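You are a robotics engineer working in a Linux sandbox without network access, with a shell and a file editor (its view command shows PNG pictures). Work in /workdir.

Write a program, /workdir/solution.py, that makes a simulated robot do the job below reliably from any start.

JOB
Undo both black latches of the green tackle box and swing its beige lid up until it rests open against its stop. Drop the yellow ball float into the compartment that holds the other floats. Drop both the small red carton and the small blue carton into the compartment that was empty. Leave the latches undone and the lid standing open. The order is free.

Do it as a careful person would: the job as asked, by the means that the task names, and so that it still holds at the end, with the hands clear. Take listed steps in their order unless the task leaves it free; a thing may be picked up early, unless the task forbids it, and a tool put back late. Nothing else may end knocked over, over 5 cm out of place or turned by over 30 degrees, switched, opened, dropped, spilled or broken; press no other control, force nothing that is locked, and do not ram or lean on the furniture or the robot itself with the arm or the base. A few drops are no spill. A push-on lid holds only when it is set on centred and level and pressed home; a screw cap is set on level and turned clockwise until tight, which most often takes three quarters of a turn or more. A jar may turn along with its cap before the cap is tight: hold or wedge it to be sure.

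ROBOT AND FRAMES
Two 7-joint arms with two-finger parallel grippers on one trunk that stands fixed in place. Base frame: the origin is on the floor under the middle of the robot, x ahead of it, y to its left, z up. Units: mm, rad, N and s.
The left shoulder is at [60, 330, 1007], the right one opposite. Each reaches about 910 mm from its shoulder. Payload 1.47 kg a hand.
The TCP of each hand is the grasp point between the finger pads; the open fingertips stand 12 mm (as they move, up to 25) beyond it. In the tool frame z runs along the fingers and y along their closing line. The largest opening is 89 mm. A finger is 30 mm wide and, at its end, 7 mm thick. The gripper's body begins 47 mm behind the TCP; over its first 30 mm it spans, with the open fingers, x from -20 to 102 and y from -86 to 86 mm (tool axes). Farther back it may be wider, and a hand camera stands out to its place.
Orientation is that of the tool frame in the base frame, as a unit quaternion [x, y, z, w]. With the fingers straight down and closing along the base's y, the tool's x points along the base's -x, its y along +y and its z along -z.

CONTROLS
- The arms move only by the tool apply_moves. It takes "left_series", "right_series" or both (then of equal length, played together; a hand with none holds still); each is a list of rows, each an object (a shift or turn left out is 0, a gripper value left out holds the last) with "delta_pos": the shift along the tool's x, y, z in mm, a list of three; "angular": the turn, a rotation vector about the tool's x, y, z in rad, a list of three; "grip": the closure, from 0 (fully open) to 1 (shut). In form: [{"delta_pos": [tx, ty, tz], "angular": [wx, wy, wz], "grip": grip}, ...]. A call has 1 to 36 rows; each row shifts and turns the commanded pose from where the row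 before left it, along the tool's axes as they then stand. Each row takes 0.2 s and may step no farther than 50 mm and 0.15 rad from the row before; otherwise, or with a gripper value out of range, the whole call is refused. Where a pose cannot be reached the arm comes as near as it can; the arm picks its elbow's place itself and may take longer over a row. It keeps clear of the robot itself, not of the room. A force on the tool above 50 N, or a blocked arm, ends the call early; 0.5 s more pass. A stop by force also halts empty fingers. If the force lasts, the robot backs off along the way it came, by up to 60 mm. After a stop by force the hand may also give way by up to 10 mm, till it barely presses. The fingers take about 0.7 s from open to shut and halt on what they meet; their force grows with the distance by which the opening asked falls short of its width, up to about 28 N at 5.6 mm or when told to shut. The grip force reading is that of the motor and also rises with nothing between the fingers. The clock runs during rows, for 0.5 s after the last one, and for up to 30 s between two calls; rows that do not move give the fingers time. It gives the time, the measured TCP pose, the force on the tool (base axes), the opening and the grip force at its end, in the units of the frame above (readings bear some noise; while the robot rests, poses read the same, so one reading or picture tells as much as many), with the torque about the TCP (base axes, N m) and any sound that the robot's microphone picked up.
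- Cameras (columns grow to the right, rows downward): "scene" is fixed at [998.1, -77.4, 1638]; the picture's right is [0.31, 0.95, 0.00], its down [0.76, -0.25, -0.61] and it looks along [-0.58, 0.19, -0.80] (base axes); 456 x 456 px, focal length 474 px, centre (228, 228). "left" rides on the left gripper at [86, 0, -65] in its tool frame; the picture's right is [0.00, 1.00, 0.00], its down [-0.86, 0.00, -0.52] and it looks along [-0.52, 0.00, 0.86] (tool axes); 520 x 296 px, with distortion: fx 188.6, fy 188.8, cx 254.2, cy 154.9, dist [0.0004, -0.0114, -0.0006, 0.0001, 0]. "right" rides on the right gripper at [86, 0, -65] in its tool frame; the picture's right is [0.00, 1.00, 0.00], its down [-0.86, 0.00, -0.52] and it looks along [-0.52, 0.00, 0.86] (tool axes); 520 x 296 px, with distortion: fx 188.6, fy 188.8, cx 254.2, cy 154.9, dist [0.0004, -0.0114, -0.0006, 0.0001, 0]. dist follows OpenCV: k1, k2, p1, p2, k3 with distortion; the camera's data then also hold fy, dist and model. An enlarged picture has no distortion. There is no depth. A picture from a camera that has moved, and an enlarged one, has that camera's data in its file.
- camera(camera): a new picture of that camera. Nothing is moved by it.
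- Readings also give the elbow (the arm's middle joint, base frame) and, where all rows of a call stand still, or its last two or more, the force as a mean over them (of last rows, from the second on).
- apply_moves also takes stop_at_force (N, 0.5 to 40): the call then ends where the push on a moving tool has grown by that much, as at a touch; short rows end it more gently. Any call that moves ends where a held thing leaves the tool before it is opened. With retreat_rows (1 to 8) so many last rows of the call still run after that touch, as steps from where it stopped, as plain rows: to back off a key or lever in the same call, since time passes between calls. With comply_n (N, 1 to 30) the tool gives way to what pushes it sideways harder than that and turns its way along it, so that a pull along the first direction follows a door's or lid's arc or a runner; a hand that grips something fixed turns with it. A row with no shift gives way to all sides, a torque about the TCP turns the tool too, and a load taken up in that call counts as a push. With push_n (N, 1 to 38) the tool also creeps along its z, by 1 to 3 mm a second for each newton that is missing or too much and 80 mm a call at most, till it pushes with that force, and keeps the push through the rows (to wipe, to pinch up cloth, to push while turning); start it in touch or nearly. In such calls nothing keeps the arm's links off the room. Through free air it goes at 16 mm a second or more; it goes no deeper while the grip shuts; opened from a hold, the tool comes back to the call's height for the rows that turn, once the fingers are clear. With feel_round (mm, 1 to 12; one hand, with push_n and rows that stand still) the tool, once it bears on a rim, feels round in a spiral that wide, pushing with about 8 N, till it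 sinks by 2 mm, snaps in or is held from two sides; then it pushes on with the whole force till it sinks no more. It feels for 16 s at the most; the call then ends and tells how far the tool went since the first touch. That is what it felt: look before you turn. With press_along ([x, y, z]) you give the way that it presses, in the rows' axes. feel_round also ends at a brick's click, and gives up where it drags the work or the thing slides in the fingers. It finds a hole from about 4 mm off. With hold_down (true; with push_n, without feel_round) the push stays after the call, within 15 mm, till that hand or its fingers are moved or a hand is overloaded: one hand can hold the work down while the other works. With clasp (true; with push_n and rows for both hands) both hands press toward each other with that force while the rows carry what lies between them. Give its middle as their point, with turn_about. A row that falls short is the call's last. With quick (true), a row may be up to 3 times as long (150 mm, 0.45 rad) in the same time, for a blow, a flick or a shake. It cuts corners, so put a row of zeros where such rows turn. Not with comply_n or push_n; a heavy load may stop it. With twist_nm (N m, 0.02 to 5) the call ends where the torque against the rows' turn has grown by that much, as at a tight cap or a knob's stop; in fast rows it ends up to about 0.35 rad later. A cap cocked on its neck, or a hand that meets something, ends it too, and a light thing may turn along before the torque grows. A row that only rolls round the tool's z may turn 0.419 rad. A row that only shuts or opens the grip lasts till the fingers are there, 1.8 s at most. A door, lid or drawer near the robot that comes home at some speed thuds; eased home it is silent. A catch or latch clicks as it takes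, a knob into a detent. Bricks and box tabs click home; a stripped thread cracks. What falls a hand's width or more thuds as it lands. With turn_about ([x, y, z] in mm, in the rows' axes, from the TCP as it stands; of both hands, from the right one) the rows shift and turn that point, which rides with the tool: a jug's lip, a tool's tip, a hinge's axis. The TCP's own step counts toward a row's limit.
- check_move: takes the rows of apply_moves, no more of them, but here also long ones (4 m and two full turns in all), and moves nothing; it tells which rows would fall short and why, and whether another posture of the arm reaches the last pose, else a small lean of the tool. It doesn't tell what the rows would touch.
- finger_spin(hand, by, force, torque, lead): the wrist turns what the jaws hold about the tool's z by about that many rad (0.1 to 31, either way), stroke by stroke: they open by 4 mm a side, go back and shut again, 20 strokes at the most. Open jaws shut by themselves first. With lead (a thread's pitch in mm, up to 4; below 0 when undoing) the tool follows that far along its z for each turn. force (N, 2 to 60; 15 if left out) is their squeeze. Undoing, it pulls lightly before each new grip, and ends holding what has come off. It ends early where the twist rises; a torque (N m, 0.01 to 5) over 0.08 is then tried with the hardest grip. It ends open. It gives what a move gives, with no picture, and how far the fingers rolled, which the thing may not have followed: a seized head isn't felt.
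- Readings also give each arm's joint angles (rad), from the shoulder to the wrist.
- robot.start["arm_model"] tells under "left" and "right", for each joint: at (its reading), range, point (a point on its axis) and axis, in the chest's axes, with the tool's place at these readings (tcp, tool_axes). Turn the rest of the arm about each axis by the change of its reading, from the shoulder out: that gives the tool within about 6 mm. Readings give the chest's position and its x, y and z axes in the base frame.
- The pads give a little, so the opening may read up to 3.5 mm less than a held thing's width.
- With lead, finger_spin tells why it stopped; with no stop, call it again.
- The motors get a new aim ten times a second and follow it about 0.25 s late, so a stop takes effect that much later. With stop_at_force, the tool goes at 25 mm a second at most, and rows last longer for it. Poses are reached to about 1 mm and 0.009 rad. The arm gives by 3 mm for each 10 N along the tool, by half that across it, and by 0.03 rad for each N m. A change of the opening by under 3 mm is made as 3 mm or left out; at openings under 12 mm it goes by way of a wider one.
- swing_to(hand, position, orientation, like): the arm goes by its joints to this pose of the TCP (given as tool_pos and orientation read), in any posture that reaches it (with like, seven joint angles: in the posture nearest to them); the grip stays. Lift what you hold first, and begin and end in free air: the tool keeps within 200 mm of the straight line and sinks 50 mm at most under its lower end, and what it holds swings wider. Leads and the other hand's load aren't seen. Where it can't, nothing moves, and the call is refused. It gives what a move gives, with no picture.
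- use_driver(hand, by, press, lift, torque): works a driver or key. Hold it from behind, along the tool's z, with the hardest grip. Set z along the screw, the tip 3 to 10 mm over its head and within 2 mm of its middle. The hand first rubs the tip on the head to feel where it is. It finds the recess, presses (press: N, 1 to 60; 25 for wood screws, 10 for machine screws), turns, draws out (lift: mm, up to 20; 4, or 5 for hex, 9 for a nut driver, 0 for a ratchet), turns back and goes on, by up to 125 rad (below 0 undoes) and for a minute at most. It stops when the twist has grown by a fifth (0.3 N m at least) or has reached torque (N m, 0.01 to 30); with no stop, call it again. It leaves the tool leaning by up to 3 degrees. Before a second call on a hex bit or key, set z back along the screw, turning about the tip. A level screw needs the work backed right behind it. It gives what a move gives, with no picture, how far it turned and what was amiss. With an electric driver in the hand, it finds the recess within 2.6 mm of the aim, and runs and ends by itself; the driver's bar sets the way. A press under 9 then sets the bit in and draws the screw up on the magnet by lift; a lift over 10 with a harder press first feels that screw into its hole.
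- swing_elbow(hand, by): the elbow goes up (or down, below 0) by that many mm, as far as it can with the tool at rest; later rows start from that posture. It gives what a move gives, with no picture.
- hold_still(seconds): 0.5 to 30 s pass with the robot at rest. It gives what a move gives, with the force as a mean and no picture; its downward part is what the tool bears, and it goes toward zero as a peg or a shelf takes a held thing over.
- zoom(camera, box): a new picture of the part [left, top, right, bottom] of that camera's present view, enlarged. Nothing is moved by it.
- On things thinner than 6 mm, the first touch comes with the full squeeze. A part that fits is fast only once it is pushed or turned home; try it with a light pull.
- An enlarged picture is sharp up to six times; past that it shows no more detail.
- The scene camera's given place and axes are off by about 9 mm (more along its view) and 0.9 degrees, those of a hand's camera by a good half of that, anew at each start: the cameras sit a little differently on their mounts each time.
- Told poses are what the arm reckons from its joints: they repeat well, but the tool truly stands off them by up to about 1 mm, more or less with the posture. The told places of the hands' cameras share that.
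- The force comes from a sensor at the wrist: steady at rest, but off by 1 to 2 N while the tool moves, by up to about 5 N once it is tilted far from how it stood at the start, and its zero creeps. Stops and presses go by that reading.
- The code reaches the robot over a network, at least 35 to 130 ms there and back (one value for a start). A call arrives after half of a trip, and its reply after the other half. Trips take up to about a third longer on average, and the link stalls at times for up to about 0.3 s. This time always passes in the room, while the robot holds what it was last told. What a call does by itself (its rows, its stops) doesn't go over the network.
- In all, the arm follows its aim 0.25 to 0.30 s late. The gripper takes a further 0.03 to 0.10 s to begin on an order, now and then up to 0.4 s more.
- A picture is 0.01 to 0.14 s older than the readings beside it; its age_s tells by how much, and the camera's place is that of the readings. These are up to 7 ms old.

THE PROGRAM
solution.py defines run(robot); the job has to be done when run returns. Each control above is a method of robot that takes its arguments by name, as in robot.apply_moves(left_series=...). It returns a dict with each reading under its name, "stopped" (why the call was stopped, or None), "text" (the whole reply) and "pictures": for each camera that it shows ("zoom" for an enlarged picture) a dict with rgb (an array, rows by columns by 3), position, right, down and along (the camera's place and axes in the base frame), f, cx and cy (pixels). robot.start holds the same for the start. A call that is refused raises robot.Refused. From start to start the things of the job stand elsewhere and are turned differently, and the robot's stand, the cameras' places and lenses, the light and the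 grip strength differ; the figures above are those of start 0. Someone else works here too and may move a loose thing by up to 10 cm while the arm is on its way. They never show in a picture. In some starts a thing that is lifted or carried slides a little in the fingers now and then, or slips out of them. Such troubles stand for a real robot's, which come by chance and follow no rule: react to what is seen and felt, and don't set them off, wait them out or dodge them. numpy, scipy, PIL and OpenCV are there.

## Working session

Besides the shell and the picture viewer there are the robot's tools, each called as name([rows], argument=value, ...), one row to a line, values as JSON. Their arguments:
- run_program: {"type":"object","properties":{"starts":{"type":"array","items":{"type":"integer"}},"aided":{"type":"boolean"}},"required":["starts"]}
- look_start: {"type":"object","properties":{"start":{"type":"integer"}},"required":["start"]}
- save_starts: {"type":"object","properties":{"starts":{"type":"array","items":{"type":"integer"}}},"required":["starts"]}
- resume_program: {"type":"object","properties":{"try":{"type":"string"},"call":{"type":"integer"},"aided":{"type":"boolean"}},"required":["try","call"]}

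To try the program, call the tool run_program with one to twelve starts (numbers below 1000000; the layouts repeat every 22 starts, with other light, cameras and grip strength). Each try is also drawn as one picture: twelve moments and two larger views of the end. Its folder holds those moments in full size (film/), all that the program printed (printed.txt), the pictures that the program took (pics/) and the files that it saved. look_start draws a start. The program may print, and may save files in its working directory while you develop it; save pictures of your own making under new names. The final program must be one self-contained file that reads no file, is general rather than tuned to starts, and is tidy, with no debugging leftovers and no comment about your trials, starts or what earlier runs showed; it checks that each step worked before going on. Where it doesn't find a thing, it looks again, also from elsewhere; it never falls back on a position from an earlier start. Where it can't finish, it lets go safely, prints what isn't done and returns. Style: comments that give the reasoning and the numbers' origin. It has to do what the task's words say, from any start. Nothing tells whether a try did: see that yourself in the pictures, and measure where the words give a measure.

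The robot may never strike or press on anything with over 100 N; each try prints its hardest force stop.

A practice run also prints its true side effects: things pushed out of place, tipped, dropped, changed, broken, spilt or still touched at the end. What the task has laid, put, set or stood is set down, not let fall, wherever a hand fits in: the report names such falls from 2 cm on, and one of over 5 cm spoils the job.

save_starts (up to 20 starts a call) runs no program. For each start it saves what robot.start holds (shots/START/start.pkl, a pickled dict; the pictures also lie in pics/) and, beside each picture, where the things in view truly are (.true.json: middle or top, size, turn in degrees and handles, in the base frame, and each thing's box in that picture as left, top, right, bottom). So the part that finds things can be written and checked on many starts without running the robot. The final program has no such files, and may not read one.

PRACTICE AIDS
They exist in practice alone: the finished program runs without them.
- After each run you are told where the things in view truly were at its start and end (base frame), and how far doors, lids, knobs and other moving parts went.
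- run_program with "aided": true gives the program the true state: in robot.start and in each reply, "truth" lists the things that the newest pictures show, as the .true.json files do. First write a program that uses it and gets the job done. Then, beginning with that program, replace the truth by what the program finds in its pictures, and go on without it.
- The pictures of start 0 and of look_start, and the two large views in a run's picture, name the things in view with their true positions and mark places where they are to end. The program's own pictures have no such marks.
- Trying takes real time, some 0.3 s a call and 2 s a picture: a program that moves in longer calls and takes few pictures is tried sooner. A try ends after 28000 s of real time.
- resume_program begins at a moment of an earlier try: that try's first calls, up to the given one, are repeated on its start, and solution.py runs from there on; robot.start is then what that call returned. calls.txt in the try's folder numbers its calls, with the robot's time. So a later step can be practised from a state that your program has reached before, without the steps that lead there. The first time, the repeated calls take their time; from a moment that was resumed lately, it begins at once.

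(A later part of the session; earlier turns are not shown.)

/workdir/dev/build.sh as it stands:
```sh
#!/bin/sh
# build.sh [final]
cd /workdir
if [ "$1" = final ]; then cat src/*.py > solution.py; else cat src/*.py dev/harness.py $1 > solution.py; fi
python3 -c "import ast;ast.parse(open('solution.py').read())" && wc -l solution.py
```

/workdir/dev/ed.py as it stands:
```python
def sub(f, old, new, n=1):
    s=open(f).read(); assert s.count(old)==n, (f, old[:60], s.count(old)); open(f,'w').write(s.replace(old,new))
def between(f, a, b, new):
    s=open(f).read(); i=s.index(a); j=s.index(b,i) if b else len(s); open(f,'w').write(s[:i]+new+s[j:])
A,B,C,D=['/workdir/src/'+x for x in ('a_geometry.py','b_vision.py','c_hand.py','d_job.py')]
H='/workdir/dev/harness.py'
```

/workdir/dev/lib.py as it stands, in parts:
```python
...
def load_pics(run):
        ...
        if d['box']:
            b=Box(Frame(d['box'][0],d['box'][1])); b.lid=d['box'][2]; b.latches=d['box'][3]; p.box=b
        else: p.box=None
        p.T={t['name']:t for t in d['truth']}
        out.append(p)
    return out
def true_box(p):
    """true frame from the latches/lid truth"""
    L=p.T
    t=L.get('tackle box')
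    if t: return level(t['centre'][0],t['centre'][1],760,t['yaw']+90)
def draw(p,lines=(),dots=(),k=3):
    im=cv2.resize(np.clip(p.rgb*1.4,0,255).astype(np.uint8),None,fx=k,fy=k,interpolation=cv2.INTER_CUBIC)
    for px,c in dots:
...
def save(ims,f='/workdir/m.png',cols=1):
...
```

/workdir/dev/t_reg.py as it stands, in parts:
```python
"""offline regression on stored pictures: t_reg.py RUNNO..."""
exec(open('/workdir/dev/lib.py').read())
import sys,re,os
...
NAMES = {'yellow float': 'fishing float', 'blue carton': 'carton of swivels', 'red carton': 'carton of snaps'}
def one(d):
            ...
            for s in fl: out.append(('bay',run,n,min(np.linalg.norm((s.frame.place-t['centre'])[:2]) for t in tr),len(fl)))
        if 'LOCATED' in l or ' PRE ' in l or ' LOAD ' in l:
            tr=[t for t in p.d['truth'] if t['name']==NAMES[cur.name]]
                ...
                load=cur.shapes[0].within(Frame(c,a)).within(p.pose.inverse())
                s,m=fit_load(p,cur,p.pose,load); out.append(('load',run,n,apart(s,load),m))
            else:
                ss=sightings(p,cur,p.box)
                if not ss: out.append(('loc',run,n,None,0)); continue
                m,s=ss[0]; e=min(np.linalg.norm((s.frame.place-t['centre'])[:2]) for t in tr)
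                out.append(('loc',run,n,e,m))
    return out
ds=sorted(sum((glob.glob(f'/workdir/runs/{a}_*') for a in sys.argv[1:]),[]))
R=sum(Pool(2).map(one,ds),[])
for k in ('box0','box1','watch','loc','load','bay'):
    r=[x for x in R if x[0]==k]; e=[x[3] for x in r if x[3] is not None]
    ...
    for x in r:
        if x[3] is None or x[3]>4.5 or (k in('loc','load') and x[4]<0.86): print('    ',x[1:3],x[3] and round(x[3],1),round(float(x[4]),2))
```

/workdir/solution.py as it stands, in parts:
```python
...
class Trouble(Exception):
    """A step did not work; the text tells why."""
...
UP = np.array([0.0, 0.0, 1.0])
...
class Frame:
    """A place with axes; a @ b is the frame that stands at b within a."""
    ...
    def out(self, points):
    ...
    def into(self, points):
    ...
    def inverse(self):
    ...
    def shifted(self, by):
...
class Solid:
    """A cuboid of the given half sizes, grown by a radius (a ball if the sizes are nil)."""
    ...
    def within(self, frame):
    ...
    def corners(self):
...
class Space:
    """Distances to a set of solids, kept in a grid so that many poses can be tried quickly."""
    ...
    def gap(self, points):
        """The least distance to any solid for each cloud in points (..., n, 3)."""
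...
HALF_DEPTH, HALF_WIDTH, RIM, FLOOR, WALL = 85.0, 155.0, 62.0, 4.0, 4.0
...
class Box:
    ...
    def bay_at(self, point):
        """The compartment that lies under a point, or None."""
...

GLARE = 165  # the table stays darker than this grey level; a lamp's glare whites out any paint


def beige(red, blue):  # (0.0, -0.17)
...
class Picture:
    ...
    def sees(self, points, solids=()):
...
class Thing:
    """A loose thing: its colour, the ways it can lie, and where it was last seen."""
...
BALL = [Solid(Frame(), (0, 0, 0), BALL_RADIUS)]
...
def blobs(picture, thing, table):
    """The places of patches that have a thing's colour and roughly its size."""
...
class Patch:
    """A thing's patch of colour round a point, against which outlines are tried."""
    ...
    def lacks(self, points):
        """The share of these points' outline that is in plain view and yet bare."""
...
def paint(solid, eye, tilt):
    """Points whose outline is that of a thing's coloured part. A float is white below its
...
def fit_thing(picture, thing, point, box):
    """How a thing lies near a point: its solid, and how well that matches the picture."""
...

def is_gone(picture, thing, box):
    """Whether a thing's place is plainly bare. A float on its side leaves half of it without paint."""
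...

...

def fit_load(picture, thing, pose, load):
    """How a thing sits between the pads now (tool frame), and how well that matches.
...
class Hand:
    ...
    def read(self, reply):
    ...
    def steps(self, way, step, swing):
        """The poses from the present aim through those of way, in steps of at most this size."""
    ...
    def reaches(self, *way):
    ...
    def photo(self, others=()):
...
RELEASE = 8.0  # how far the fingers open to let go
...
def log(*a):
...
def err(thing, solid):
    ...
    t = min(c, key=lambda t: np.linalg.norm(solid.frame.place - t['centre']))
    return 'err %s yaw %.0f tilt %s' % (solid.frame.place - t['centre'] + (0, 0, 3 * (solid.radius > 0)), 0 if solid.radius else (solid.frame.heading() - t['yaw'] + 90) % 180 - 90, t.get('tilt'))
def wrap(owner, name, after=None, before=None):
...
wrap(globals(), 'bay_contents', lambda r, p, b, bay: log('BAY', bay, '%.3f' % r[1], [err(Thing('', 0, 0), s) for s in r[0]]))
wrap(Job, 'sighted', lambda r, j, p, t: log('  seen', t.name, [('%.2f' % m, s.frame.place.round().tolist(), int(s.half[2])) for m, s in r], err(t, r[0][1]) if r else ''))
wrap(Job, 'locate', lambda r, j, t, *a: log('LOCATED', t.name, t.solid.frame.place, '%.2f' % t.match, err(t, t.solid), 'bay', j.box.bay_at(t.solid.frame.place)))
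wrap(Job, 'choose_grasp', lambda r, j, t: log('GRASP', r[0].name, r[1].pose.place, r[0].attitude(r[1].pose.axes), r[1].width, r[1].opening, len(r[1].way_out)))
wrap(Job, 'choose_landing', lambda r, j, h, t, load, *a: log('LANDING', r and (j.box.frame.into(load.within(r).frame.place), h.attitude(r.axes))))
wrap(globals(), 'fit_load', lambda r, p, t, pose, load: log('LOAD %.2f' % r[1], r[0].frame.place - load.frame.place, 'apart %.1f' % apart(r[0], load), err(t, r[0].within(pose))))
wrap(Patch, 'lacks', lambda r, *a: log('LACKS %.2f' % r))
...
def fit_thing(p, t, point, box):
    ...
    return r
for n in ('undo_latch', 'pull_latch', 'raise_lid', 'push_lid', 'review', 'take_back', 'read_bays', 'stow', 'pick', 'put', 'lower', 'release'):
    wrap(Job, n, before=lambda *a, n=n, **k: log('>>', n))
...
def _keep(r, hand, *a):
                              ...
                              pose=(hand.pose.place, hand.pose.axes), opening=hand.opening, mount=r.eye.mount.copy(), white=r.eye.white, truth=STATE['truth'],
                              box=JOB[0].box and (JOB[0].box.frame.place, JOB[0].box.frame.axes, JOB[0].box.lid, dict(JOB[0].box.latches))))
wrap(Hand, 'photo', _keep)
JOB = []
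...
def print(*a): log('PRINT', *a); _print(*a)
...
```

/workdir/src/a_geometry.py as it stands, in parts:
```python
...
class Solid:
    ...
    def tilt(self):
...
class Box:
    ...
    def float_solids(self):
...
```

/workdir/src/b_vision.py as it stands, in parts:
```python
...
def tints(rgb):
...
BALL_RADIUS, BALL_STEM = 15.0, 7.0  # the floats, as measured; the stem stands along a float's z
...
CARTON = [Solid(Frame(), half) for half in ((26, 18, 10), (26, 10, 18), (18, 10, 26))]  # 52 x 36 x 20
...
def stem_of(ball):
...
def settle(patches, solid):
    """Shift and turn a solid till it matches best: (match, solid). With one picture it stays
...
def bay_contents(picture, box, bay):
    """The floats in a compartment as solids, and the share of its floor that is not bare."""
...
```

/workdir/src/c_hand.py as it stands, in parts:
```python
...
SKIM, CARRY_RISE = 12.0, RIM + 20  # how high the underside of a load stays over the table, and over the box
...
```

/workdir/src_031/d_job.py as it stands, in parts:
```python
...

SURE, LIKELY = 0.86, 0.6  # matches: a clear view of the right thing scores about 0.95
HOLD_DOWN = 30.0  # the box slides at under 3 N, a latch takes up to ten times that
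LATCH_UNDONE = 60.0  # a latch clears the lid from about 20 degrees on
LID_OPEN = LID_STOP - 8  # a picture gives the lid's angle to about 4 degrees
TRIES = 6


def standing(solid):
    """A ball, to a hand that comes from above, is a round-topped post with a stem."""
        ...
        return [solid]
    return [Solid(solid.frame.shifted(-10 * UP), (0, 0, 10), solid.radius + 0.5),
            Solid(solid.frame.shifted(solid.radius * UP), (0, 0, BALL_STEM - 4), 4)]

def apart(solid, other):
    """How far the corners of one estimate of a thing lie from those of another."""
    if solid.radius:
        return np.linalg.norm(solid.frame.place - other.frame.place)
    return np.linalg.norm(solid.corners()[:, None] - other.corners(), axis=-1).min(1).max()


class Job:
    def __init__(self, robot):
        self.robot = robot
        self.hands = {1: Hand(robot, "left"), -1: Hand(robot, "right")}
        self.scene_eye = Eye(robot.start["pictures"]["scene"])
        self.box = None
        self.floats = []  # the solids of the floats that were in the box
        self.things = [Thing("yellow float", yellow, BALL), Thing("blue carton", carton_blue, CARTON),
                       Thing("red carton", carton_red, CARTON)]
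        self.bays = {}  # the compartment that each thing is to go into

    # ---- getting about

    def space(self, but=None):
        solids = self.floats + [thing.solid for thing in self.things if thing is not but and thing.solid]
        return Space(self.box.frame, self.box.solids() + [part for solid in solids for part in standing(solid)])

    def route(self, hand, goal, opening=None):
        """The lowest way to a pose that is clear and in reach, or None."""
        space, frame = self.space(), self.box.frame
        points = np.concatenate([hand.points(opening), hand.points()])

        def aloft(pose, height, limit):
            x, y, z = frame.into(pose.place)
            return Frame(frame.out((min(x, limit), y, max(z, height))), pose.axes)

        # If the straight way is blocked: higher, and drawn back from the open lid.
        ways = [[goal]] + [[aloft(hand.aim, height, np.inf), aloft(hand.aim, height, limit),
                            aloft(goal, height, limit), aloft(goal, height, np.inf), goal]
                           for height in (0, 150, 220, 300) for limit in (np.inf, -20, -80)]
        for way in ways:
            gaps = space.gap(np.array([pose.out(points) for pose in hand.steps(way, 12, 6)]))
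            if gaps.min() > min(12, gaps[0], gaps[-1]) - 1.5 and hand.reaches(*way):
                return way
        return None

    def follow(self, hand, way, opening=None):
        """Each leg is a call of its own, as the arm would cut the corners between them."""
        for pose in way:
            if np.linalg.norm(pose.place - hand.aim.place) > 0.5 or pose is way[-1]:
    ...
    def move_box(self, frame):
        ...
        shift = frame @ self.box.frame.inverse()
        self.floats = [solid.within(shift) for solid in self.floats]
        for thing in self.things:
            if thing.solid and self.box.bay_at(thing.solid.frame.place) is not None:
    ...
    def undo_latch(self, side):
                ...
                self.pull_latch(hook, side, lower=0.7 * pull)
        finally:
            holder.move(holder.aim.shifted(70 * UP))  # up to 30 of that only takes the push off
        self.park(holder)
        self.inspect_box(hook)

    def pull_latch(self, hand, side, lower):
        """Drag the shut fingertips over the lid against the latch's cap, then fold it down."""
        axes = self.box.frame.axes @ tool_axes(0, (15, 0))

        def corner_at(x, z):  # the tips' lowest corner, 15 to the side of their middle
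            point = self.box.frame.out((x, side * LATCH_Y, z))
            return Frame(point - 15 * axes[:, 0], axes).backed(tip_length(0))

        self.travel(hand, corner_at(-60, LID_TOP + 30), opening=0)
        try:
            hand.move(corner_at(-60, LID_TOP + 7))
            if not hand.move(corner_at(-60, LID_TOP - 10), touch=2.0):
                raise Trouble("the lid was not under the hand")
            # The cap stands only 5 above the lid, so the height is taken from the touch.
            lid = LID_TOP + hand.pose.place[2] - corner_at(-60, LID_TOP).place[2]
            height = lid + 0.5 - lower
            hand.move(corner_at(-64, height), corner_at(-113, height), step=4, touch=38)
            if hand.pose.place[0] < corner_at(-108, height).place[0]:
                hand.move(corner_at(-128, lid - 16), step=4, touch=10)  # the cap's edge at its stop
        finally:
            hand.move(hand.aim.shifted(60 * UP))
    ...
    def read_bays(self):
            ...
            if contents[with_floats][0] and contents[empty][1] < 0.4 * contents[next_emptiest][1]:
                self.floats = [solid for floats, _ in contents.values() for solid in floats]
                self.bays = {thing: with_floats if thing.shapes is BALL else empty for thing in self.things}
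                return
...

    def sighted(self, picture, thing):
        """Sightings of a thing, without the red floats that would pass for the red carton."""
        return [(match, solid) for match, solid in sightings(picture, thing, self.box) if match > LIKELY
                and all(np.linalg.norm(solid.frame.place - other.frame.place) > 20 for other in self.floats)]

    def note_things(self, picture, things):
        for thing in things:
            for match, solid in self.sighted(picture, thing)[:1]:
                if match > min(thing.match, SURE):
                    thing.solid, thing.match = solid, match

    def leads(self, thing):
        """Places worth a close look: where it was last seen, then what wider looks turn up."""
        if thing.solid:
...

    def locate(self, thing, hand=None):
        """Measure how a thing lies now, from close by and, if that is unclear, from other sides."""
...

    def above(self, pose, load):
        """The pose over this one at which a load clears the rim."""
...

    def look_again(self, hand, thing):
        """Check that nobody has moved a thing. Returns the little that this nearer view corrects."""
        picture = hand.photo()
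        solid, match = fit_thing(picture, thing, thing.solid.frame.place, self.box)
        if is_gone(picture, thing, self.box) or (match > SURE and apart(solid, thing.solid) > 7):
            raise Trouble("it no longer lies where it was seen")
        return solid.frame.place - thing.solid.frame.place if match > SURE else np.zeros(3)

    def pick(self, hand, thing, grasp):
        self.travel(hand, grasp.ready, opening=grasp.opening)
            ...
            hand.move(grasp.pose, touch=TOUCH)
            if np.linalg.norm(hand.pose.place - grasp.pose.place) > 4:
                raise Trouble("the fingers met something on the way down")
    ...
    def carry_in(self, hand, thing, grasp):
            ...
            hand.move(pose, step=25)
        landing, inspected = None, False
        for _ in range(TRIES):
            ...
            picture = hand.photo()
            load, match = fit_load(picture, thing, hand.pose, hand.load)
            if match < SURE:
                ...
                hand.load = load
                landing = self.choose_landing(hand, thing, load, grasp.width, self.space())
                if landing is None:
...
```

```bash
cd /workdir && cat > /tmp/edit1.py <<'E'
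exec(open('/workdir/dev/ed.py').read())

# ---- vision
sub(B, '''GLARE = 165  # the table stays darker than this grey level; a lamp's glare whites out any paint
''', '''GLARE = 165  # the table stays darker than this grey level; a lamp's glare whites out any paint
SURE, LIKELY = 0.86, 0.6  # matches of outlines: a clear view of the right thing scores about 0.95
''')
between(B, 'def is_gone(', 'def fit_load(', '''def apart(solid, other):
    """How far the corners of one estimate of a thing lie from those of another."""
    if solid.radius:
        return np.linalg.norm(solid.frame.place - other.frame.place)
    return np.linalg.norm(solid.corners()[:, None] - other.corners(), axis=-1).min(1).max()


def refit(picture, thing, box):
    """The small shift by which a picture corrects a thing's place, or None if it lies there no longer."""
    known = thing.solid
    patch = Patch(picture, thing.colour, known.frame.place, box)
    match, solid = settle([patch], known)
    near = apart(solid, known) < 7  # what the open fingers can take in; 7 mm cost a match about 0.25
    if patch.lacks(paint(known, patch.eye)) > 0.7 or (not near and match > patch.match(known) + 0.15):
        return None
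    return solid.frame.place - known.frame.place if near and match > SURE else np.zeros(3)


def sightings(picture, thing, box):
    """(match, solid) for all that looks like the thing within the arms' reach, the best first."""
    fits = []
    for place in blobs(picture, thing, box.frame.place[2]):
        if 300 < place[0] < 900 and abs(place[1]) < 700:
            match, solid = fit_thing([picture], thing, place, box)
            could_be_float = thing.colour is carton_red and box.bay_at(place) is not None
            rival = fit_thing([picture], Thing("red float", carton_red, BALL), place, box)[0] if could_be_float else 0
            if match > max(LIKELY, rival):
                fits.append((match, solid))
    return sorted(fits, key=lambda fit: -fit[0])


''')

# ---- job
sub(D, '''SURE, LIKELY = 0.86, 0.6  # matches: a clear view of the right thing scores about 0.95
''', '')
sub(D, '''TRIES = 6
''', '''TRIES = 6
CLOSE_VIEWS = ((0, 3, 0), (0, 5, -22), (80, 0, 0), (0, 25, 0), (0, -14, 0))  # spin, lean outward and aside
''')
between(D, '    return [Solid(solid.frame.shifted(-10 * UP)', 'class Job:', '''    return [Solid(Frame(solid.frame.place - 10 * UP), (0, 0, 10), solid.radius + 0.5), stem_of(solid)]


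''')
sub(D, '''        self.floats = []  # the solids of the floats that were in the box
''', '')
between(D, '    def space(self, but=None):', '    def follow(', '''    def space(self, but=None):
        solids = self.box.float_solids() + [thing.solid for thing in self.things if thing is not but and thing.solid]
        return Space(self.box.frame, self.box.solids() + [part for solid in solids for part in standing(solid)])

    def first_clear(self, hand, ways, opening=None):
        """The first of these ways that is in reach and leaves 12 mm of room, or as much as its ends do."""
        space, points = self.space(), np.concatenate([hand.points(opening), hand.points()])
        for way in ways:
            gaps = space.gap(np.array([pose.out(points) for pose in hand.steps(way, 12, 6)]))
            if gaps.min() > min(12, gaps[0], gaps[-1]) - 1.5 and hand.reaches(*way):
                return way
        return None

    def route(self, hand, goal, opening=None):
        """The lowest way to a pose that is clear and in reach, or None."""
        def aloft(pose, height, limit):
            x, y, z = self.box.frame.into(pose.place)
            return Frame(self.box.frame.out((min(x, limit), y, max(z, height))), pose.axes)

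        # If the straight way is blocked: higher, and drawn back from the open lid.
        detours = [[aloft(hand.aim, height, np.inf), aloft(hand.aim, height, limit),
                    aloft(goal, height, limit), aloft(goal, height, np.inf), goal]
                   for height in (0, 150, 220, 300) for limit in (np.inf, -20, -80)]
        return self.first_clear(hand, [[goal]] + detours, opening)

''')
sub(D, '''        self.floats = [solid.within(shift) for solid in self.floats]
''', '')
sub(D, '''                self.floats = [solid for floats, _ in contents.values() for solid in floats]
''', '''                self.box.floats = [solid.within(self.box.frame.inverse())
                                   for floats, _ in contents.values() for solid in floats]
''')
between(D, '    def sighted(self', '    def note_things(', '')
s = open(D).read()
s = s.replace('self.sighted(picture, thing)', 'sightings(picture, thing, self.box)')
open(D, 'w').write(s)

between(D, '    def locate(self', '    def above(self', '''    def close_fits(self, thing, place, hand):
        """Look at a place from side after side. Yields (views, match, solid) for each view that shows the thing."""
        pictures = []
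        for spin, outward, aside in CLOSE_VIEWS:
            hand = hand or self.near_hand(place)
            try:
                lean = outward * hand.outward(place) + (0, aside * hand.side)
                picture = self.look(hand, place, 240, spin * hand.side, lean)
            except Trouble:
                hand = None
                continue
            self.note_things(picture, [other for other in self.things if other is not thing])
            seen = sightings(picture, thing, self.box)
            if seen:
                _, solid = max(seen, key=lambda fit: fit[0] - np.linalg.norm(fit[1].frame.place - place) / 1500)
                aimed_at, place = place, solid.frame.place
                if np.linalg.norm(place - aimed_at) > 70:  # seen too slantwise to be measured
                    pictures, hand = [], None
                else:
                    pictures.append(picture)
                    yield len(pictures), *fit_thing(pictures, thing, place, self.box)
            elif not pictures and picture.sees(place, self.box.solids()):
                return

    def locate(self, thing, hand=None):
        """Measure how a thing lies now.

        One clear view will do for a thing that lies flat, or is where it belongs. One that has been
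        handled may lean on something, which only views from several sides can tell.
        """
        for place in self.leads(thing):
            accepted = None
            for views, match, solid in islice(self.close_fits(thing, place, hand), 3):
                home = match > 0 and self.box.bay_at(solid.frame.place) == self.bays[thing]
                if match > (SURE if views == 1 else LIKELY if home else FAIR):
                    accepted = solid, match
                if match > SURE and (thing.match or home):
                    break
            if accepted:
                thing.solid, thing.match = accepted
                return
            hand = None
        thing.match = 0.0  # its last known place is still kept clear
        raise Trouble(f"the {thing.name} was not found")

    def is_stowed(self, thing):
        return thing.match > 0 and self.box.bay_at(thing.solid.frame.place) == self.bays.get(thing, "unknown")

    def stow(self, thing):
        hand = None
        for _ in range(TRIES):
            self.locate(thing, hand)
            if self.is_stowed(thing):
                return
            hand, grasp = self.choose_grasp(thing)
            thing.match = 0.0
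            try:
                self.pick(hand, thing, grasp)
                self.put(hand, thing, grasp)
            except Trouble as trouble:
                print(f"trying the {thing.name} again, since {trouble}")
                self.park(hand)
                hand = None
        self.locate(thing, hand)

''')
sub(B, "SURE, LIKELY = 0.86, 0.6  #", "SURE, FAIR, LIKELY = 0.86, 0.75, 0.6  #")
between(D, '    def look_again(self', '    def pick(self', '''    def look_again(self, hand, thing):
        """Check that nobody has moved a thing. Returns the little that this nearer view corrects."""
        correction = refit(hand.photo(), thing, self.box)
        if correction is None:
            raise Trouble("it no longer lies where it was seen")
        return correction

''')
sub(D, "grasp.pose.place) > 4:", "grasp.pose.place) > 7:  # the tips were to go 10 past its middle")
between(D, '        finally:\n            self.release(hand, thing, grasp.width + RELEASE)', '        landing, inspected = None', '''        finally:
            self.release(hand, thing, max(grasp.width, hand.opening) + RELEASE)

    def low_way(self, hand, grasp):
        """A way close over the table to the middle of the box's nearer end, and up there, or None.

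        What slips out on this way neither falls far nor lands near the table's front edge.
        """
        frame, place = self.box.frame, hand.load.within(grasp.pose).frame.place
        if self.box.bay_at(place) is not None:
            return None
        x, y, _ = frame.into(place)
        start = [*grasp.way_out[:-1], Frame((*grasp.way_out[-1].place[:2], grasp.pose.place[2] + SKIM), grasp.pose.axes)]
        ways = []
        for margin, round_corner in product((45, 60, 80), (False, True)):
            aside = np.sign(y) * (HALF_WIDTH + margin) - y
            gate = grasp.pose.shifted(frame.axes @ (-x, aside, SKIM))
            corner = [start[-1].shifted(frame.axes @ (0, aside, 0))] if round_corner else []
            ways.append([*start, *corner, gate, self.above(gate, hand.load)])
        return self.first_clear(hand, ways)

    def carry_in(self, hand, thing, grasp):
        grasp.way_out = self.low_way(hand, grasp) or grasp.way_out
        self.follow(hand, grasp.way_out)
''')
sub(D, "load, match = fit_load(picture", "match, load = fit_load(picture")
sub(D, "landing = self.choose_landing(hand, thing, load, grasp.width, self.space())", "landing = self.choose_landing(hand, thing, load, max(grasp.width, hand.opening), self.space())")

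# ---- harness
between(H, "wrap(Job, 'sighted'", "wrap(Job, 'locate'", '''wrap(globals(), 'sightings', lambda r, p, t, b: r and log('  seen', t.name, [('%.2f' % m, s.frame.place.round().tolist(), int(s.half[2])) for m, s in r], err(t, r[0][1])))
''')
between(H, "wrap(globals(), 'fit_load'", "for n in ('undo_latch'", '''wrap(globals(), 'fit_load', lambda r, p, t, pose, load: log('LOAD %.2f' % r[0], r[1].frame.place - load.frame.place, 'apart %.1f' % apart(r[1], load), err(t, r[1].within(pose))))
wrap(globals(), 'refit', lambda r, p, t, b: log('PRE', r, err(t, t.solid)))
wrap(globals(), 'fit_thing', lambda r, p, t, *a: len(p) > 1 and log('  JOINT', len(p), '%.2f' % r[0], r[1] and (r[1].half.tolist(), round(r[1].tilt())), err(t, r[1])))
wrap(Job, 'low_way', lambda r, *a: log('LOW', r and len(r)))
''')
sub(H, "t.get('tilt'))", "(round(solid.tilt()), t.get('tilt')))")
sub(H, "dict(JOB[0].box.latches))))", "dict(JOB[0].box.latches)),\n                              floats=JOB[0].box and [(s.frame.place, s.frame.axes) for s in JOB[0].box.floats]))")
E
python3 /tmp/edit1.py && dev/build.sh && python3 -m pyflakes solution.py 2>/dev/null | head; grep -n "def put" -A48 src/d_job.py
```

```text
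1678 solution.py
440:    def put(self, hand, thing, grasp):
441-        """Set the thing that the hand holds down in its compartment or, failing that, put it back."""
442-        thing.solid = None
443-        try:
444-            self.carry_in(hand, thing, grasp)
445-        except Trouble as trouble:
446-            if not isinstance(trouble, Dropped):
447-                self.take_back(hand, grasp)
448-            raise
449-        finally:
450-            self.release(hand, thing, max(grasp.width, hand.opening) + RELEASE)
451-
452-    def low_way(self, hand, grasp):
453-        """A way close over the table to the middle of the box's nearer end, and up there, or None.
454-
455-        What slips out on this way neither falls far nor lands near the table's front edge.
456-        """
457-        frame, place = self.box.frame, hand.load.within(grasp.pose).frame.place
458-        if self.box.bay_at(place) is not None:
459-            return None
460-        x, y, _ = frame.into(place)
461-        start = [*grasp.way_out[:-1], Frame((*grasp.way_out[-1].place[:2], grasp.pose.place[2] + SKIM), grasp.pose.axes)]
462-        ways = []
463-        for margin, round_corner in product((45, 60, 80), (False, True)):
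464-            aside = np.sign(y) * (HALF_WIDTH + margin) - y
465-            gate = grasp.pose.shifted(frame.axes @ (-x, aside, SKIM))
466-            corner = [start[-1].shifted(frame.axes @ (0, aside, 0))] if round_corner else []
467-            ways.append([*start, *corner, gate, self.above(gate, hand.load)])
468-        return self.first_clear(hand, ways)
469-
470-    def carry_in(self, hand, thing, grasp):
471-        grasp.way_out = self.low_way(hand, grasp) or grasp.way_out
472-        self.follow(hand, grasp.way_out)
473-        landing, inspected = None, False
474-        for _ in range(TRIES):
475-            if not hand.pinches(grasp.width):
476-                raise Dropped("it is no longer between the fingers")
477-            # The thing may have slid in the fingers, and someone may have moved the box.
478-            picture = hand.photo()
479-            match, load = fit_load(picture, thing, hand.pose, hand.load)
480-            if match < SURE:
481-                load = hand.load
482-            changed = landing is None or apart(load, hand.load) > 5
483-            if not changed and not inspected and box_has_moved(picture, self.box):
484-                self.inspect_box(hand, opening=None)
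485-                changed = inspected = True
486-            if changed:
487-                hand.load = load
488-                landing = self.choose_landing(hand, thing, load, max(grasp.width, hand.opening), self.space())
```

```bash
cd /workdir && python3 - <<'E'
exec(open('/workdir/dev/ed.py').read())
sub('dev/lib.py', "b.latches=d['box'][3]; p.box=b", "b.latches=d['box'][3]; p.box=b; b.floats=[Solid(Frame(*f),(0,0,0),BALL_RADIUS) for f in d.get('floats') or []]")
sub('dev/lib.py', "        out.append(p)\n    return out", """        out.append(p)
    if out and 'floats' not in out[0].d:
        L=[l for l in open(f'/workdir/runs/{run}/log.txt') if ' BAY 0.0' in l]
        if L:
            n=int(L[-1].split()[1][1:]); q=[p for p in out if p.n==n][0]
            fl=[s.within(q.box.frame.inverse()) for s in bay_contents(q,q.box,0.0)[0]]
            for p in out:
                if p.n>n: p.box.floats=fl
    return out""")
sub('dev/t_reg.py', "s,m=fit_load(", "m,s=fit_load(")
sub('dev/t_reg.py', "                ss=sightings(p,cur,p.box)\n", """                ss=sightings(p,cur,p.box)
                for th in things.values():
                    for m,s in sightings(p,th,p.box):
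                        e=min([np.linalg.norm((s.frame.place-t['centre'])[:2]) for t in p.d['truth'] if t['name']==NAMES[th.name]],default=999)
                        if e>25: out.append(('false',run,n,e,m,th.name,p.box.frame.into(s.frame.place).round()))
""")
sub('dev/t_reg.py', "'load','bay'):", "'load','bay','false'):")
sub('dev/t_reg.py', "round(float(x[4]),2))", "round(float(x[4]),2),*x[5:])")
E
nproc; time python3 dev/t_reg.py 027 031 2>&1 | tail -70
```

```text
2
     ('031_start53', 154) 2.8 0.64
     ('031_start53', 178) None 0.0
     ('031_start53', 181) 7.9 0.96
     ('031_start53', 194) 5.6 0.95
     ('031_start54', 150) 5.4 0.79
     ('031_start54', 161) 3.1 0.72
     ('031_start54', 164) None 0.0
     ('031_start54', 195) None 0.0
     ('031_start54', 198) 14.9 0.77
     ('031_start55', 155) None 0.0
     ('031_start55', 261) 1.1 0.85
     ('031_start56', 146) 2.0 0.76
     ('031_start56', 184) 4.9 0.98
     ('031_start56', 187) None 0.0
     ('031_start57', 121) None 0.0
     ('031_start57', 134) 4.1 0.86
     ('031_start57', 197) None 0.0
     ('031_start58', 146) 4.8 0.76
     ('031_start58', 184) None 0.0
     ('031_start59', 146) None 0.0
     ('031_start59', 157) 2.4 0.8
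     ('031_start59', 160) 2.6 0.61
     ('031_start59', 184) None 0.0
load 86 none 0 err [ 1.6   4.35 28.6 ] x [0.44 0.78 0.89 0.94]
     ('027_start12', 128) 2.2 0.85
     ('027_start14', 138) 1.2 0.85
     ('027_start14', 199) 1.6 0.81
     ('027_start15', 163) 0.4 0.44
     ('027_start15', 206) 2.6 0.52
     ('027_start16', 151) 0.7 0.8
     ('027_start27', 128) 0.1 0.84
     ('027_start27', 163) 2.6 0.47
     ('027_start27', 194) 6.4 0.86
     ('027_start9', 161) 2.9 0.8
     ('031_start49', 299) 28.6 0.57
     ('031_start50', 163) 1.3 0.75
     ('031_start50', 190) 4.7 0.87
     ('031_start50', 194) 7.5 0.85
     ('031_start51', 178) 1.2 0.81
     ('031_start51', 205) 5.1 0.88
     ('031_start52', 169) 3.2 0.78
     ('031_start53', 157) 0.4 0.5
     ('031_start53', 184) 4.3 0.81
     ('031_start53', 188) 7.1 0.8
     ('031_start54', 168) 4.3 0.74
     ('031_start56', 190) 6.3 0.88
     ('031_start56', 194) 5.9 0.87
     ('031_start57', 124) 0.1 0.81
     ('031_start57', 173) 1.8 0.79
     ('031_start58', 163) 0.3 0.8
     ('031_start59', 163) 1.5 0.48
bay 54 none 0 err [2.56 4.1  5.4 ] x [3. 3. 3. 3.]
     ('031_start56', 107) 4.5 3.0
     ('031_start56', 107) 5.4 3.0
false 15 none 0 err [482.93 788.27 818.8 ] x [0.66 0.71 0.79 0.88]
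     ('027_start12', 152) 63.3 0.82 yellow float [107.  72.  15.]
     ('027_start12', 177) 72.1 0.85 yellow float [113.  78.  15.]
     ('027_start12', 204) 29.6 0.79 yellow float [77. -1. 19.]
     ('027_start12', 212) 366.6 0.82 blue carton [244. 188.  10.]
     ('027_start14', 170) 512.6 0.79 red carton [ 113. -203.   10.]
     ('027_start14', 236) 264.2 0.88 red carton [ 212. -217.   10.]
     ('027_start9', 198) 638.4 0.76 yellow float [ 219. -633.   15.]
     ('031_start48', 200) 271.6 0.82 red carton [ 209. -224.   10.]
     ('031_start50', 152) 482.9 0.71 red carton [  95. -197.   26.]
     ('031_start51', 202) 388.5 0.75 blue carton [253. 215.  18.]
     ('031_start53', 154) 484.3 0.78 red carton [ 108. -180.   10.]
     ('031_start57', 142) 818.8 0.85 red carton [ 100. -534.   10.]
     ('031_start57', 156) 784.2 0.71 red carton [  91. -500.   18.]
     ('031_start57', 167) 791.0 0.71 red carton [  91. -507.   18.]
     ('031_start59', 157) 556.6 0.66 red carton [  81. -231.   18.]
real	3m29.010s
user	6m27.131s
sys	0m1.467s
```

```bash
cd /workdir && python3 dev/sum.py 031 | grep bays | cut -c1-220; grep -E "#(15[0-9]|16[0-9]) " runs/031_start59/log.txt | cut -c1-170
```

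```text
    bays ['0.000', '0.314', '0.121'] loc ['0.97', '0.81', '0.95', '0.93', '0.95', '0.93'] load ['0.94', '0.92', '0.92', '0.84', '0.88', '0.89']
    bays ['0.000', '0.330', '0.092'] loc ['0.97', '0.87', '0.79', '0.91', '0.92', '0.95', '0.94'] load ['0.91', '0.50', '0.48', '0.93', '0.92']
    bays ['0.000', '0.330', '0.101'] loc ['0.97', '0.79', '0.89', '0.94', '0.98', '0.93'] load ['0.87', '0.89', '0.75', '0.82', '0.89', '0.87']
    bays ['0.000', '0.326', '0.096'] loc ['0.92', '0.81', '0.95', '0.95', '0.93', '0.93', '0.92'] load ['0.86', '0.87', '0.79', '0.91', '0.91', '0.93']
    bays ['0.000', '0.311', '0.099'] loc ['0.96', '0.83', '0.87', '0.93', '0.92', '0.86'] load ['0.90', '0.88', '0.76', '0.78', '0.92', '0.90']
    bays ['0.001', '0.373', '0.124'] loc ['0.95', '0.84', '0.96', '0.92', '0.96', '0.95'] load ['0.86', '0.84', '0.45', '0.87', '0.75', '0.74']
    bays ['0.000', '0.358', '0.077'] loc ['0.97', '0.79', '0.95', '0.91', '0.91', '0.91'] load ['0.92', '0.89', '0.72', '0.77', '0.92', '0.92']
    bays ['0.000', '0.324', '0.057'] loc ['0.96', '0.85', '0.93', '0.98', '0.85'] load ['0.88', '0.92', '0.93', '0.43', '0.88', '0.85']
    bays ['0.000', '0.325', '0.118'] loc ['0.94', '0.79', '0.89', '0.94', '0.96', '0.92'] load ['0.93', '0.87', '0.92', '0.85', '0.89', '0.90']
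    bays ['0.000', '0.325', '0.115'] loc ['0.95', '0.86', '0.89', '0.97', '0.89', '0.91', '0.97', '0.93'] load ['0.86', '0.88', '0.82', '0.82', '0.92', '0.91']
    bays ['0.000', '0.345', '0.158'] loc ['0.96', '0.86', '0.94', '0.93', '0.98', '0.90'] load ['0.91', '0.88', '0.80', '0.80', '0.92', '0.93']
    bays ['0.000', '0.332', '0.126'] loc ['0.95', '0.77', '0.91', '0.92', '0.94', '0.93'] load ['0.88', '0.88', '0.46', '0.88', '0.89', '0.88']
  245 #151   mv r 5 [501.9, -400.1, 929.3] F [-0.1, 0.1, 0.0] w 88.5 0.0 q [ 0.  -0.1 -0.2] 
  245 #152   seen yellow float [] 
  245 #152   seen red carton [] 
  245 #152   seen blue carton [('0.91', [511.0, -391.0, 769.0], 10)] err [-0.9  2.8 -1.2] yaw -0 tilt 0
  245 #152 LOCATED blue carton [ 511.1 -391.2  768.8] 0.91 err [-0.9  2.8 -1.2] yaw -0 tilt 0 bay None
  245 #154 LANDING (array([  40. , -114. ,   20.5]), array([ 16. ,   0.5, -88.1]))
  245 #154 GRASP right [ 511.1 -391.2  786.5] [  0.    0.  -16.4] 36.0 54 1
  245 #154 >> pick
  251 #156   mv r 2 [510.3, -390.9, 845.8] F [0.0, 0.3, -0.2] w 54.3 0.1 q [ 0.   0.1 -0.2] 
  251 #157 PRE 0.80 1.4 err [-0.8  2.4 -1.2] yaw -2 tilt 0
  251 #157 LACKS 0.11
  252 #158   mv r 1 [510.1, -390.7, 831.2] F [0.3, -0.2, 0.2] w 54.3 0.1 q [ 0.   0.2 -0.2] 
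  254 #159   mv r 2 [509.7, -391.1, 786.3] F [-0.1, -0.1, 0.2] w 54.3 0.0 q [ 0.   0.3 -0.1] 
  254 #160 PRE 0.63 1.0 err [-0.   2.5 -1.2] yaw -1 tilt 0
  254 #160 LACKS 0.06
  257 #161   mv r 1 [510.2, -391.1, 786.4] F [0.0, -0.1, 0.3] w 35.7 11.7 q [ 0.   0.3 -0.1] 
  257 #161 >> put
  258 #162   mv r 4 [509.5, -391.3, 873.8] F [0.2, 0.1, 0.1] w 35.7 12.6 q [ 0.   0.1 -0.2] 
  258 #163 LOAD 0.46 [-3.9  0.   2. ] apart 5.6 err [ 1.2 -0.5 -3.9] yaw -0 tilt 0
  258 #164 LANDING (array([  40. , -114. ,   20.7]), array([ 16.2,   0.6, -88.1]))
  266 #166   mv r 11 [707.4, -66.6, 876.9] F [0.0, 0.2, -0.4] w 35.7 12.0 q [ 0.5  0.7 -0.2] 
  266 #167 LOAD 0.88 [-3.1  0.  -0.4] apart 3.4 err [ 0.4 -0.5 -0.6] yaw -0 tilt 16
  266 #167 BOXCHECK False
  266 #167 >> lower
  271 #168   mv r 2 [706.7, -65.3, 796.7] F [-0.3, 0.2, -0.2] w 35.7 12.2 q [ 0.5  0.8 -0.2] 
  271 #168 >> release
  272 #169   mv r 1 [706.8, -65.5, 796.7] F [0.0, 0.1, -0.1] w 44.1 0.1 q [ 0.5  0.8 -0.2] 
```

```bash
cd /workdir && cat > dev/t_mask.py <<'E'
"""t_mask.py run:n:y|b|r ... : picture beside its colour mask"""
exec(open('/workdir/dev/lib.py').read())
import sys
ims=[]
for spec in sys.argv[1:]:
    run,n,k=spec.split(':'); col={'y':yellow,'b':carton_blue,'r':carton_red}[k]
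    p=[p for p in load_pics(run) if p.n==int(n)][0]
    im=np.clip(p.rgb*1.5,0,255).astype(np.uint8); m=im.copy(); m[col(*tints(p.rgb))]=(255,0,255)
    ims+=[im,m]
save(ims,cols=2)
E
python3 dev/t_mask.py 031_start59:163:b 031_start53:157:b 027_start14:236:r 027_start12:204:y
```

```text
(no output)
```

View /workdir/m.png

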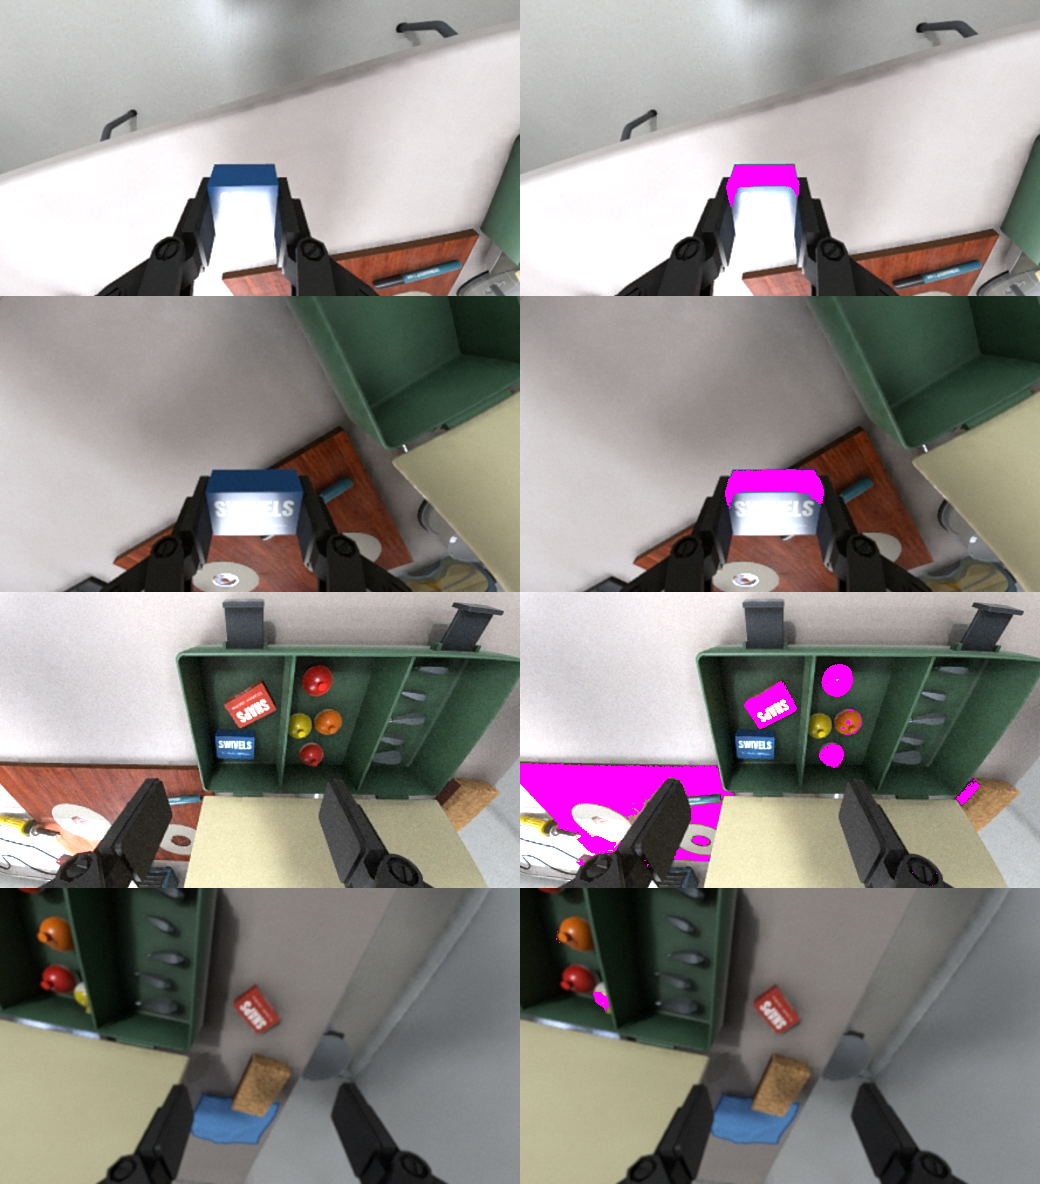

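```bash
cd /workdir && python3 - <<'E'
exec(open('/workdir/dev/ed.py').read())
between(D, '    def note_things(', '    def leads(', '''    def note_things(self, picture, things):
        """Keep track of things that a picture shows by the way. Nobody moves one by over 100 mm."""
        for thing in things:
            for match, solid in [] if self.is_stowed(thing) else sightings(picture, thing, self.box)[:1]:
                if match > thing.match or (match > SURE and apart(solid, thing.solid) < 140):
                    thing.solid, thing.match = solid, match

''')
sub(D, '''                if match > (SURE if views == 1 else LIKELY if home else FAIR):
                    accepted = solid, match
                if match > SURE and (thing.match or home):
                    break
''', '''                plain = match > SURE and (thing.match > 0 or home)
                if plain or (views > 1 and match > (LIKELY if home else FAIR)):
                    accepted = solid, match
                if plain:
                    break
''')
sub('dev/t_reg.py', "if 'LOCATED' in l or ' PRE ' in l or ' LOAD ' in l:", "if 'LOCATED' in l or (' LOAD ' in l and 0):")
E
cat > dev/t_joint.py <<'E'
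"""t_joint.py run:y|b|r:n0:n1 : single and joint fits on the stored pictures"""
exec(open('/workdir/dev/lib.py').read())
import sys,time
NAMES = {'y': ('fishing float',yellow,BALL), 'b': ('carton of swivels',carton_blue,CARTON), 'r': ('carton of snaps',carton_red,CARTON)}
for spec in sys.argv[1:]:
    run,k,n0,n1=spec.split(':'); name,col,sh=NAMES[k]; th=Thing(name,col,sh); pics=[]
    for p in load_pics(run):
        if not int(n0)<=p.n<=int(n1) or p.d['opening']<80: continue
        tr=[t for t in p.d['truth'] if t['name']==name]
        s=sightings(p,th,p.box)
        if not s or not tr: print(run,p.n,'none',[(t['centre'],t['tilt']) for t in tr][-1:]); continue
        m,q=s[0]; t=min(tr,key=lambda t:np.linalg.norm(q.frame.place-t['centre']))
        line=f"{run} {p.n} {m:.2f} box {p.box.frame.into(q.frame.place).round()} err {q.frame.place-t['centre']} tilt {q.tilt():.0f}/{t['tilt']}"
        pics.append(p)
        if 1<len(pics)<=3:
            t0=time.time(); m,q=fit_thing(pics,th,q.frame.place,p.box)
            line+=f" | joint {m:.2f} err {q.frame.place-t['centre']} tilt {q.tilt():.0f} {q.half} {time.time()-t0:.1f}s"
        print(line)
E
grep -nE "INJECTED|PRINT|LOCATED" runs/028_start4/log.txt runs/028_start18/log.txt runs/031_start49/log.txt runs/031_start55/log.txt | cut -d: -f1,3- | cut -c1-150; ls runs | grep 028
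```

```text
runs/028_start4/log.txt:  187 #113 LOCATED yellow float [ 545.4 -361.4  774.7] 0.97 err [-2.6  0.6 -0.3] yaw 0 tilt 0 bay None
runs/028_start4/log.txt:  206 #126 INJECTED yellow float [ -49.1 -198.8  116.4]
runs/028_start4/log.txt:  208 #128 PRINT trying the yellow float again, since injected
runs/028_start4/log.txt:  254 #168 PRINT going on, though the yellow float was not found
runs/028_start4/log.txt:  256 #171 LOCATED blue carton [ 576.3 -447.2  769.7] 0.96 err [-2.7 -0.2 -0.3] yaw 0 tilt 0 bay None
runs/028_start4/log.txt:  291 #192 LOCATED blue carton [701.  -17.6 773.7] 0.95 err [-2.  -0.6 -0.3] yaw -0 tilt 0 bay -102.0
runs/028_start4/log.txt:  299 #198 LOCATED red carton [607.9 318.6 769.7] 0.96 err [-1.1  0.6 -0.3] yaw -0 tilt 0 bay None
runs/028_start4/log.txt:  311 #206 PRINT trying the red carton again, since the fingers met something on the way down
runs/028_start4/log.txt:  319 #212 LOCATED red carton [635.  361.6 769.7] 0.98 err [-1.   0.6 -0.3] yaw 1 tilt 0 bay None
runs/028_start4/log.txt:  334 #225 INJECTED red carton [-20.9 160.8 114.6]
runs/028_start4/log.txt:  336 #227 PRINT trying the red carton again, since injected
runs/028_start4/log.txt:  345 #236 LOCATED red carton [651.7 270.6 785.7] 0.89 err [-8.3 -1.4  7.7] yaw 5 tilt 90 bay None
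runs/028_start4/log.txt:  350 #239 PRINT going on, though no grip on the red carton is clear and in reach
runs/028_start4/log.txt:  392 #279 PRINT going on, though the yellow float was not found
runs/028_start4/log.txt:  401 #288 LOCATED red carton [650.7 270.3 785.7] 0.90 err [-9.3 -1.7  7.7] yaw -0 tilt 90 bay None
runs/028_start4/log.txt:  406 #291 PRINT going on, though no grip on the red carton is clear and in reach
runs/028_start4/log.txt:  417 #302 PRINT not done: putting in the yellow float, putting in the red carton
runs/028_start18/log.txt:  174 #101 LOCATED yellow float [ 550.8 -298.6  774.2] 0.96 err [-1.2  0.4 -0.8] yaw 0 tilt 0 bay None
runs/028_start18/log.txt:  194 #114 INJECTED yellow float [ -39.7 -145.2  115.5]
runs/028_start18/log.txt:  196 #116 PRINT trying the yellow float again, since injected
runs/028_start18/log.txt:  244 #156 PRINT going on, though the yellow float was not found
runs/028_start18/log.txt:  247 #159 LOCATED blue carton [ 539.  -430.7  769.2] 0.95 err [-0.   0.3 -0.8] yaw -0 tilt 0 bay None
runs/028_start18/log.txt:  283 #180 LOCATED blue carton [ 692.4 -110.3  773.2] 0.93 err [-0.6  0.7 -0.8] yaw -1 tilt 0 bay -102.0
runs/028_start18/log.txt:  292 #186 LOCATED red carton [717.4 274.5 769.2] 0.96 err [-0.6 -0.5 -0.8] yaw -1 tilt 0 bay None
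runs/028_start18/log.txt:  310 #199 INJECTED red carton [  7.4  33.7 117.9]
runs/028_start18/log.txt:  312 #201 PRINT trying the red carton again, since injected
runs/028_start18/log.txt:  369 #244 PRINT going on, though the red carton was not found
runs/028_start18/log.txt:  412 #287 PRINT going on, though the yellow float was not found
runs/028_start18/log.txt:  458 #324 PRINT going on, though the red carton was not found
runs/028_start18/log.txt:  469 #335 PRINT not done: putting in the yellow float, putting in the red carton
runs/031_start49/log.txt:  203 #123 LOCATED yellow float [ 517.  -263.   774.6] 0.97 err [-2.   2.  -0.4] yaw 0 tilt 0 bay None
runs/031_start49/log.txt:  224 #139 PRINT trying the yellow float again, since it slipped out of the right hand
runs/031_start49/log.txt:  257 #166 LOCATED yellow float [706.1 -70.7 774.6] 0.87 err [0.1 2.3 4.6] yaw 0 tilt 124 bay None
runs/031_start49/log.txt:  276 #180 PRINT trying the yellow float again, since the grip missed it
runs/031_start49/log.txt:  334 #228 LOCATED yellow float [689.5 -68.9 774.6] 0.79 err [-15.5   4.1   4.6] yaw 0 tilt 124 bay None
runs/031_start49/log.txt:  347 #236 PRINT trying the yellow float again, since the fingers met something on the way down
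runs/031_start49/log.txt:  401 #285 PRINT going on, though the yellow float was not found
runs/031_start49/log.txt:  404 #288 LOCATED blue carton [ 683.2 -181.7  769.6] 0.91 err [ 0.2  1.3 -0.4] yaw -1 tilt 0 bay None
runs/031_start49/log.txt:  436 #309 LOCATED blue carton [707.8  -9.5 773.6] 0.92 err [-1.2  1.5 -0.4] yaw -0 tilt 0 bay -102.0
runs/031_start49/log.txt:  445 #315 LOCATED red carton [680.8 404.3 769.6] 0.95 err [-1.2  1.3 -0.4] yaw 0 tilt 0 bay None
runs/031_start49/log.txt:  468 #336 LOCATED red carton [642.   14.5 773.6] 0.94 err [-1.   2.5 -0.4] yaw 1 tilt 0 bay -102.0
runs/031_start49/log.txt:  540 #400 PRINT going on, though the yellow float was not found
runs/031_start49/log.txt:  552 #411 PRINT not done: putting in the yellow float
runs/031_start55/log.txt:  190 #113 LOCATED yellow float [ 582.  -271.1  776.6] 0.96 err [-1.   0.9  1.6] yaw 0 tilt 0 bay None
runs/031_start55/log.txt:  248 #155 LOCATED yellow float [663.9  15.2 780.6] 0.85 err [-1.1 -0.8  1.6] yaw 0 tilt 0 bay 0.0
runs/031_start55/log.txt:  254 #161 LOCATED blue carton [ 503.1 -397.8  771.6] 0.93 err [1.1 1.2 1.6] yaw -2 tilt 0 bay None
runs/031_start55/log.txt:  335 #222 PRINT going on, though the blue carton was not found
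runs/031_start55/log.txt:  344 #228 LOCATED red carton [500.7 133.1 771.6] 0.98 err [-0.3  1.1  1.6] yaw -0 tilt 0 bay None
runs/031_start55/log.txt:  395 #261 LOCATED red carton [693.8 -55.9 791.6] 0.85 err [-0.2  1.1 -2.4] yaw 86 tilt 0 bay -102.0
runs/031_start55/log.txt:  438 #301 PRINT going on, though the blue carton was not found
runs/031_start55/log.txt:  450 #312 PRINT not done: putting in the blue carton
028_start17
028_start18
028_start19
028_start4
028_start46
028_start47
```

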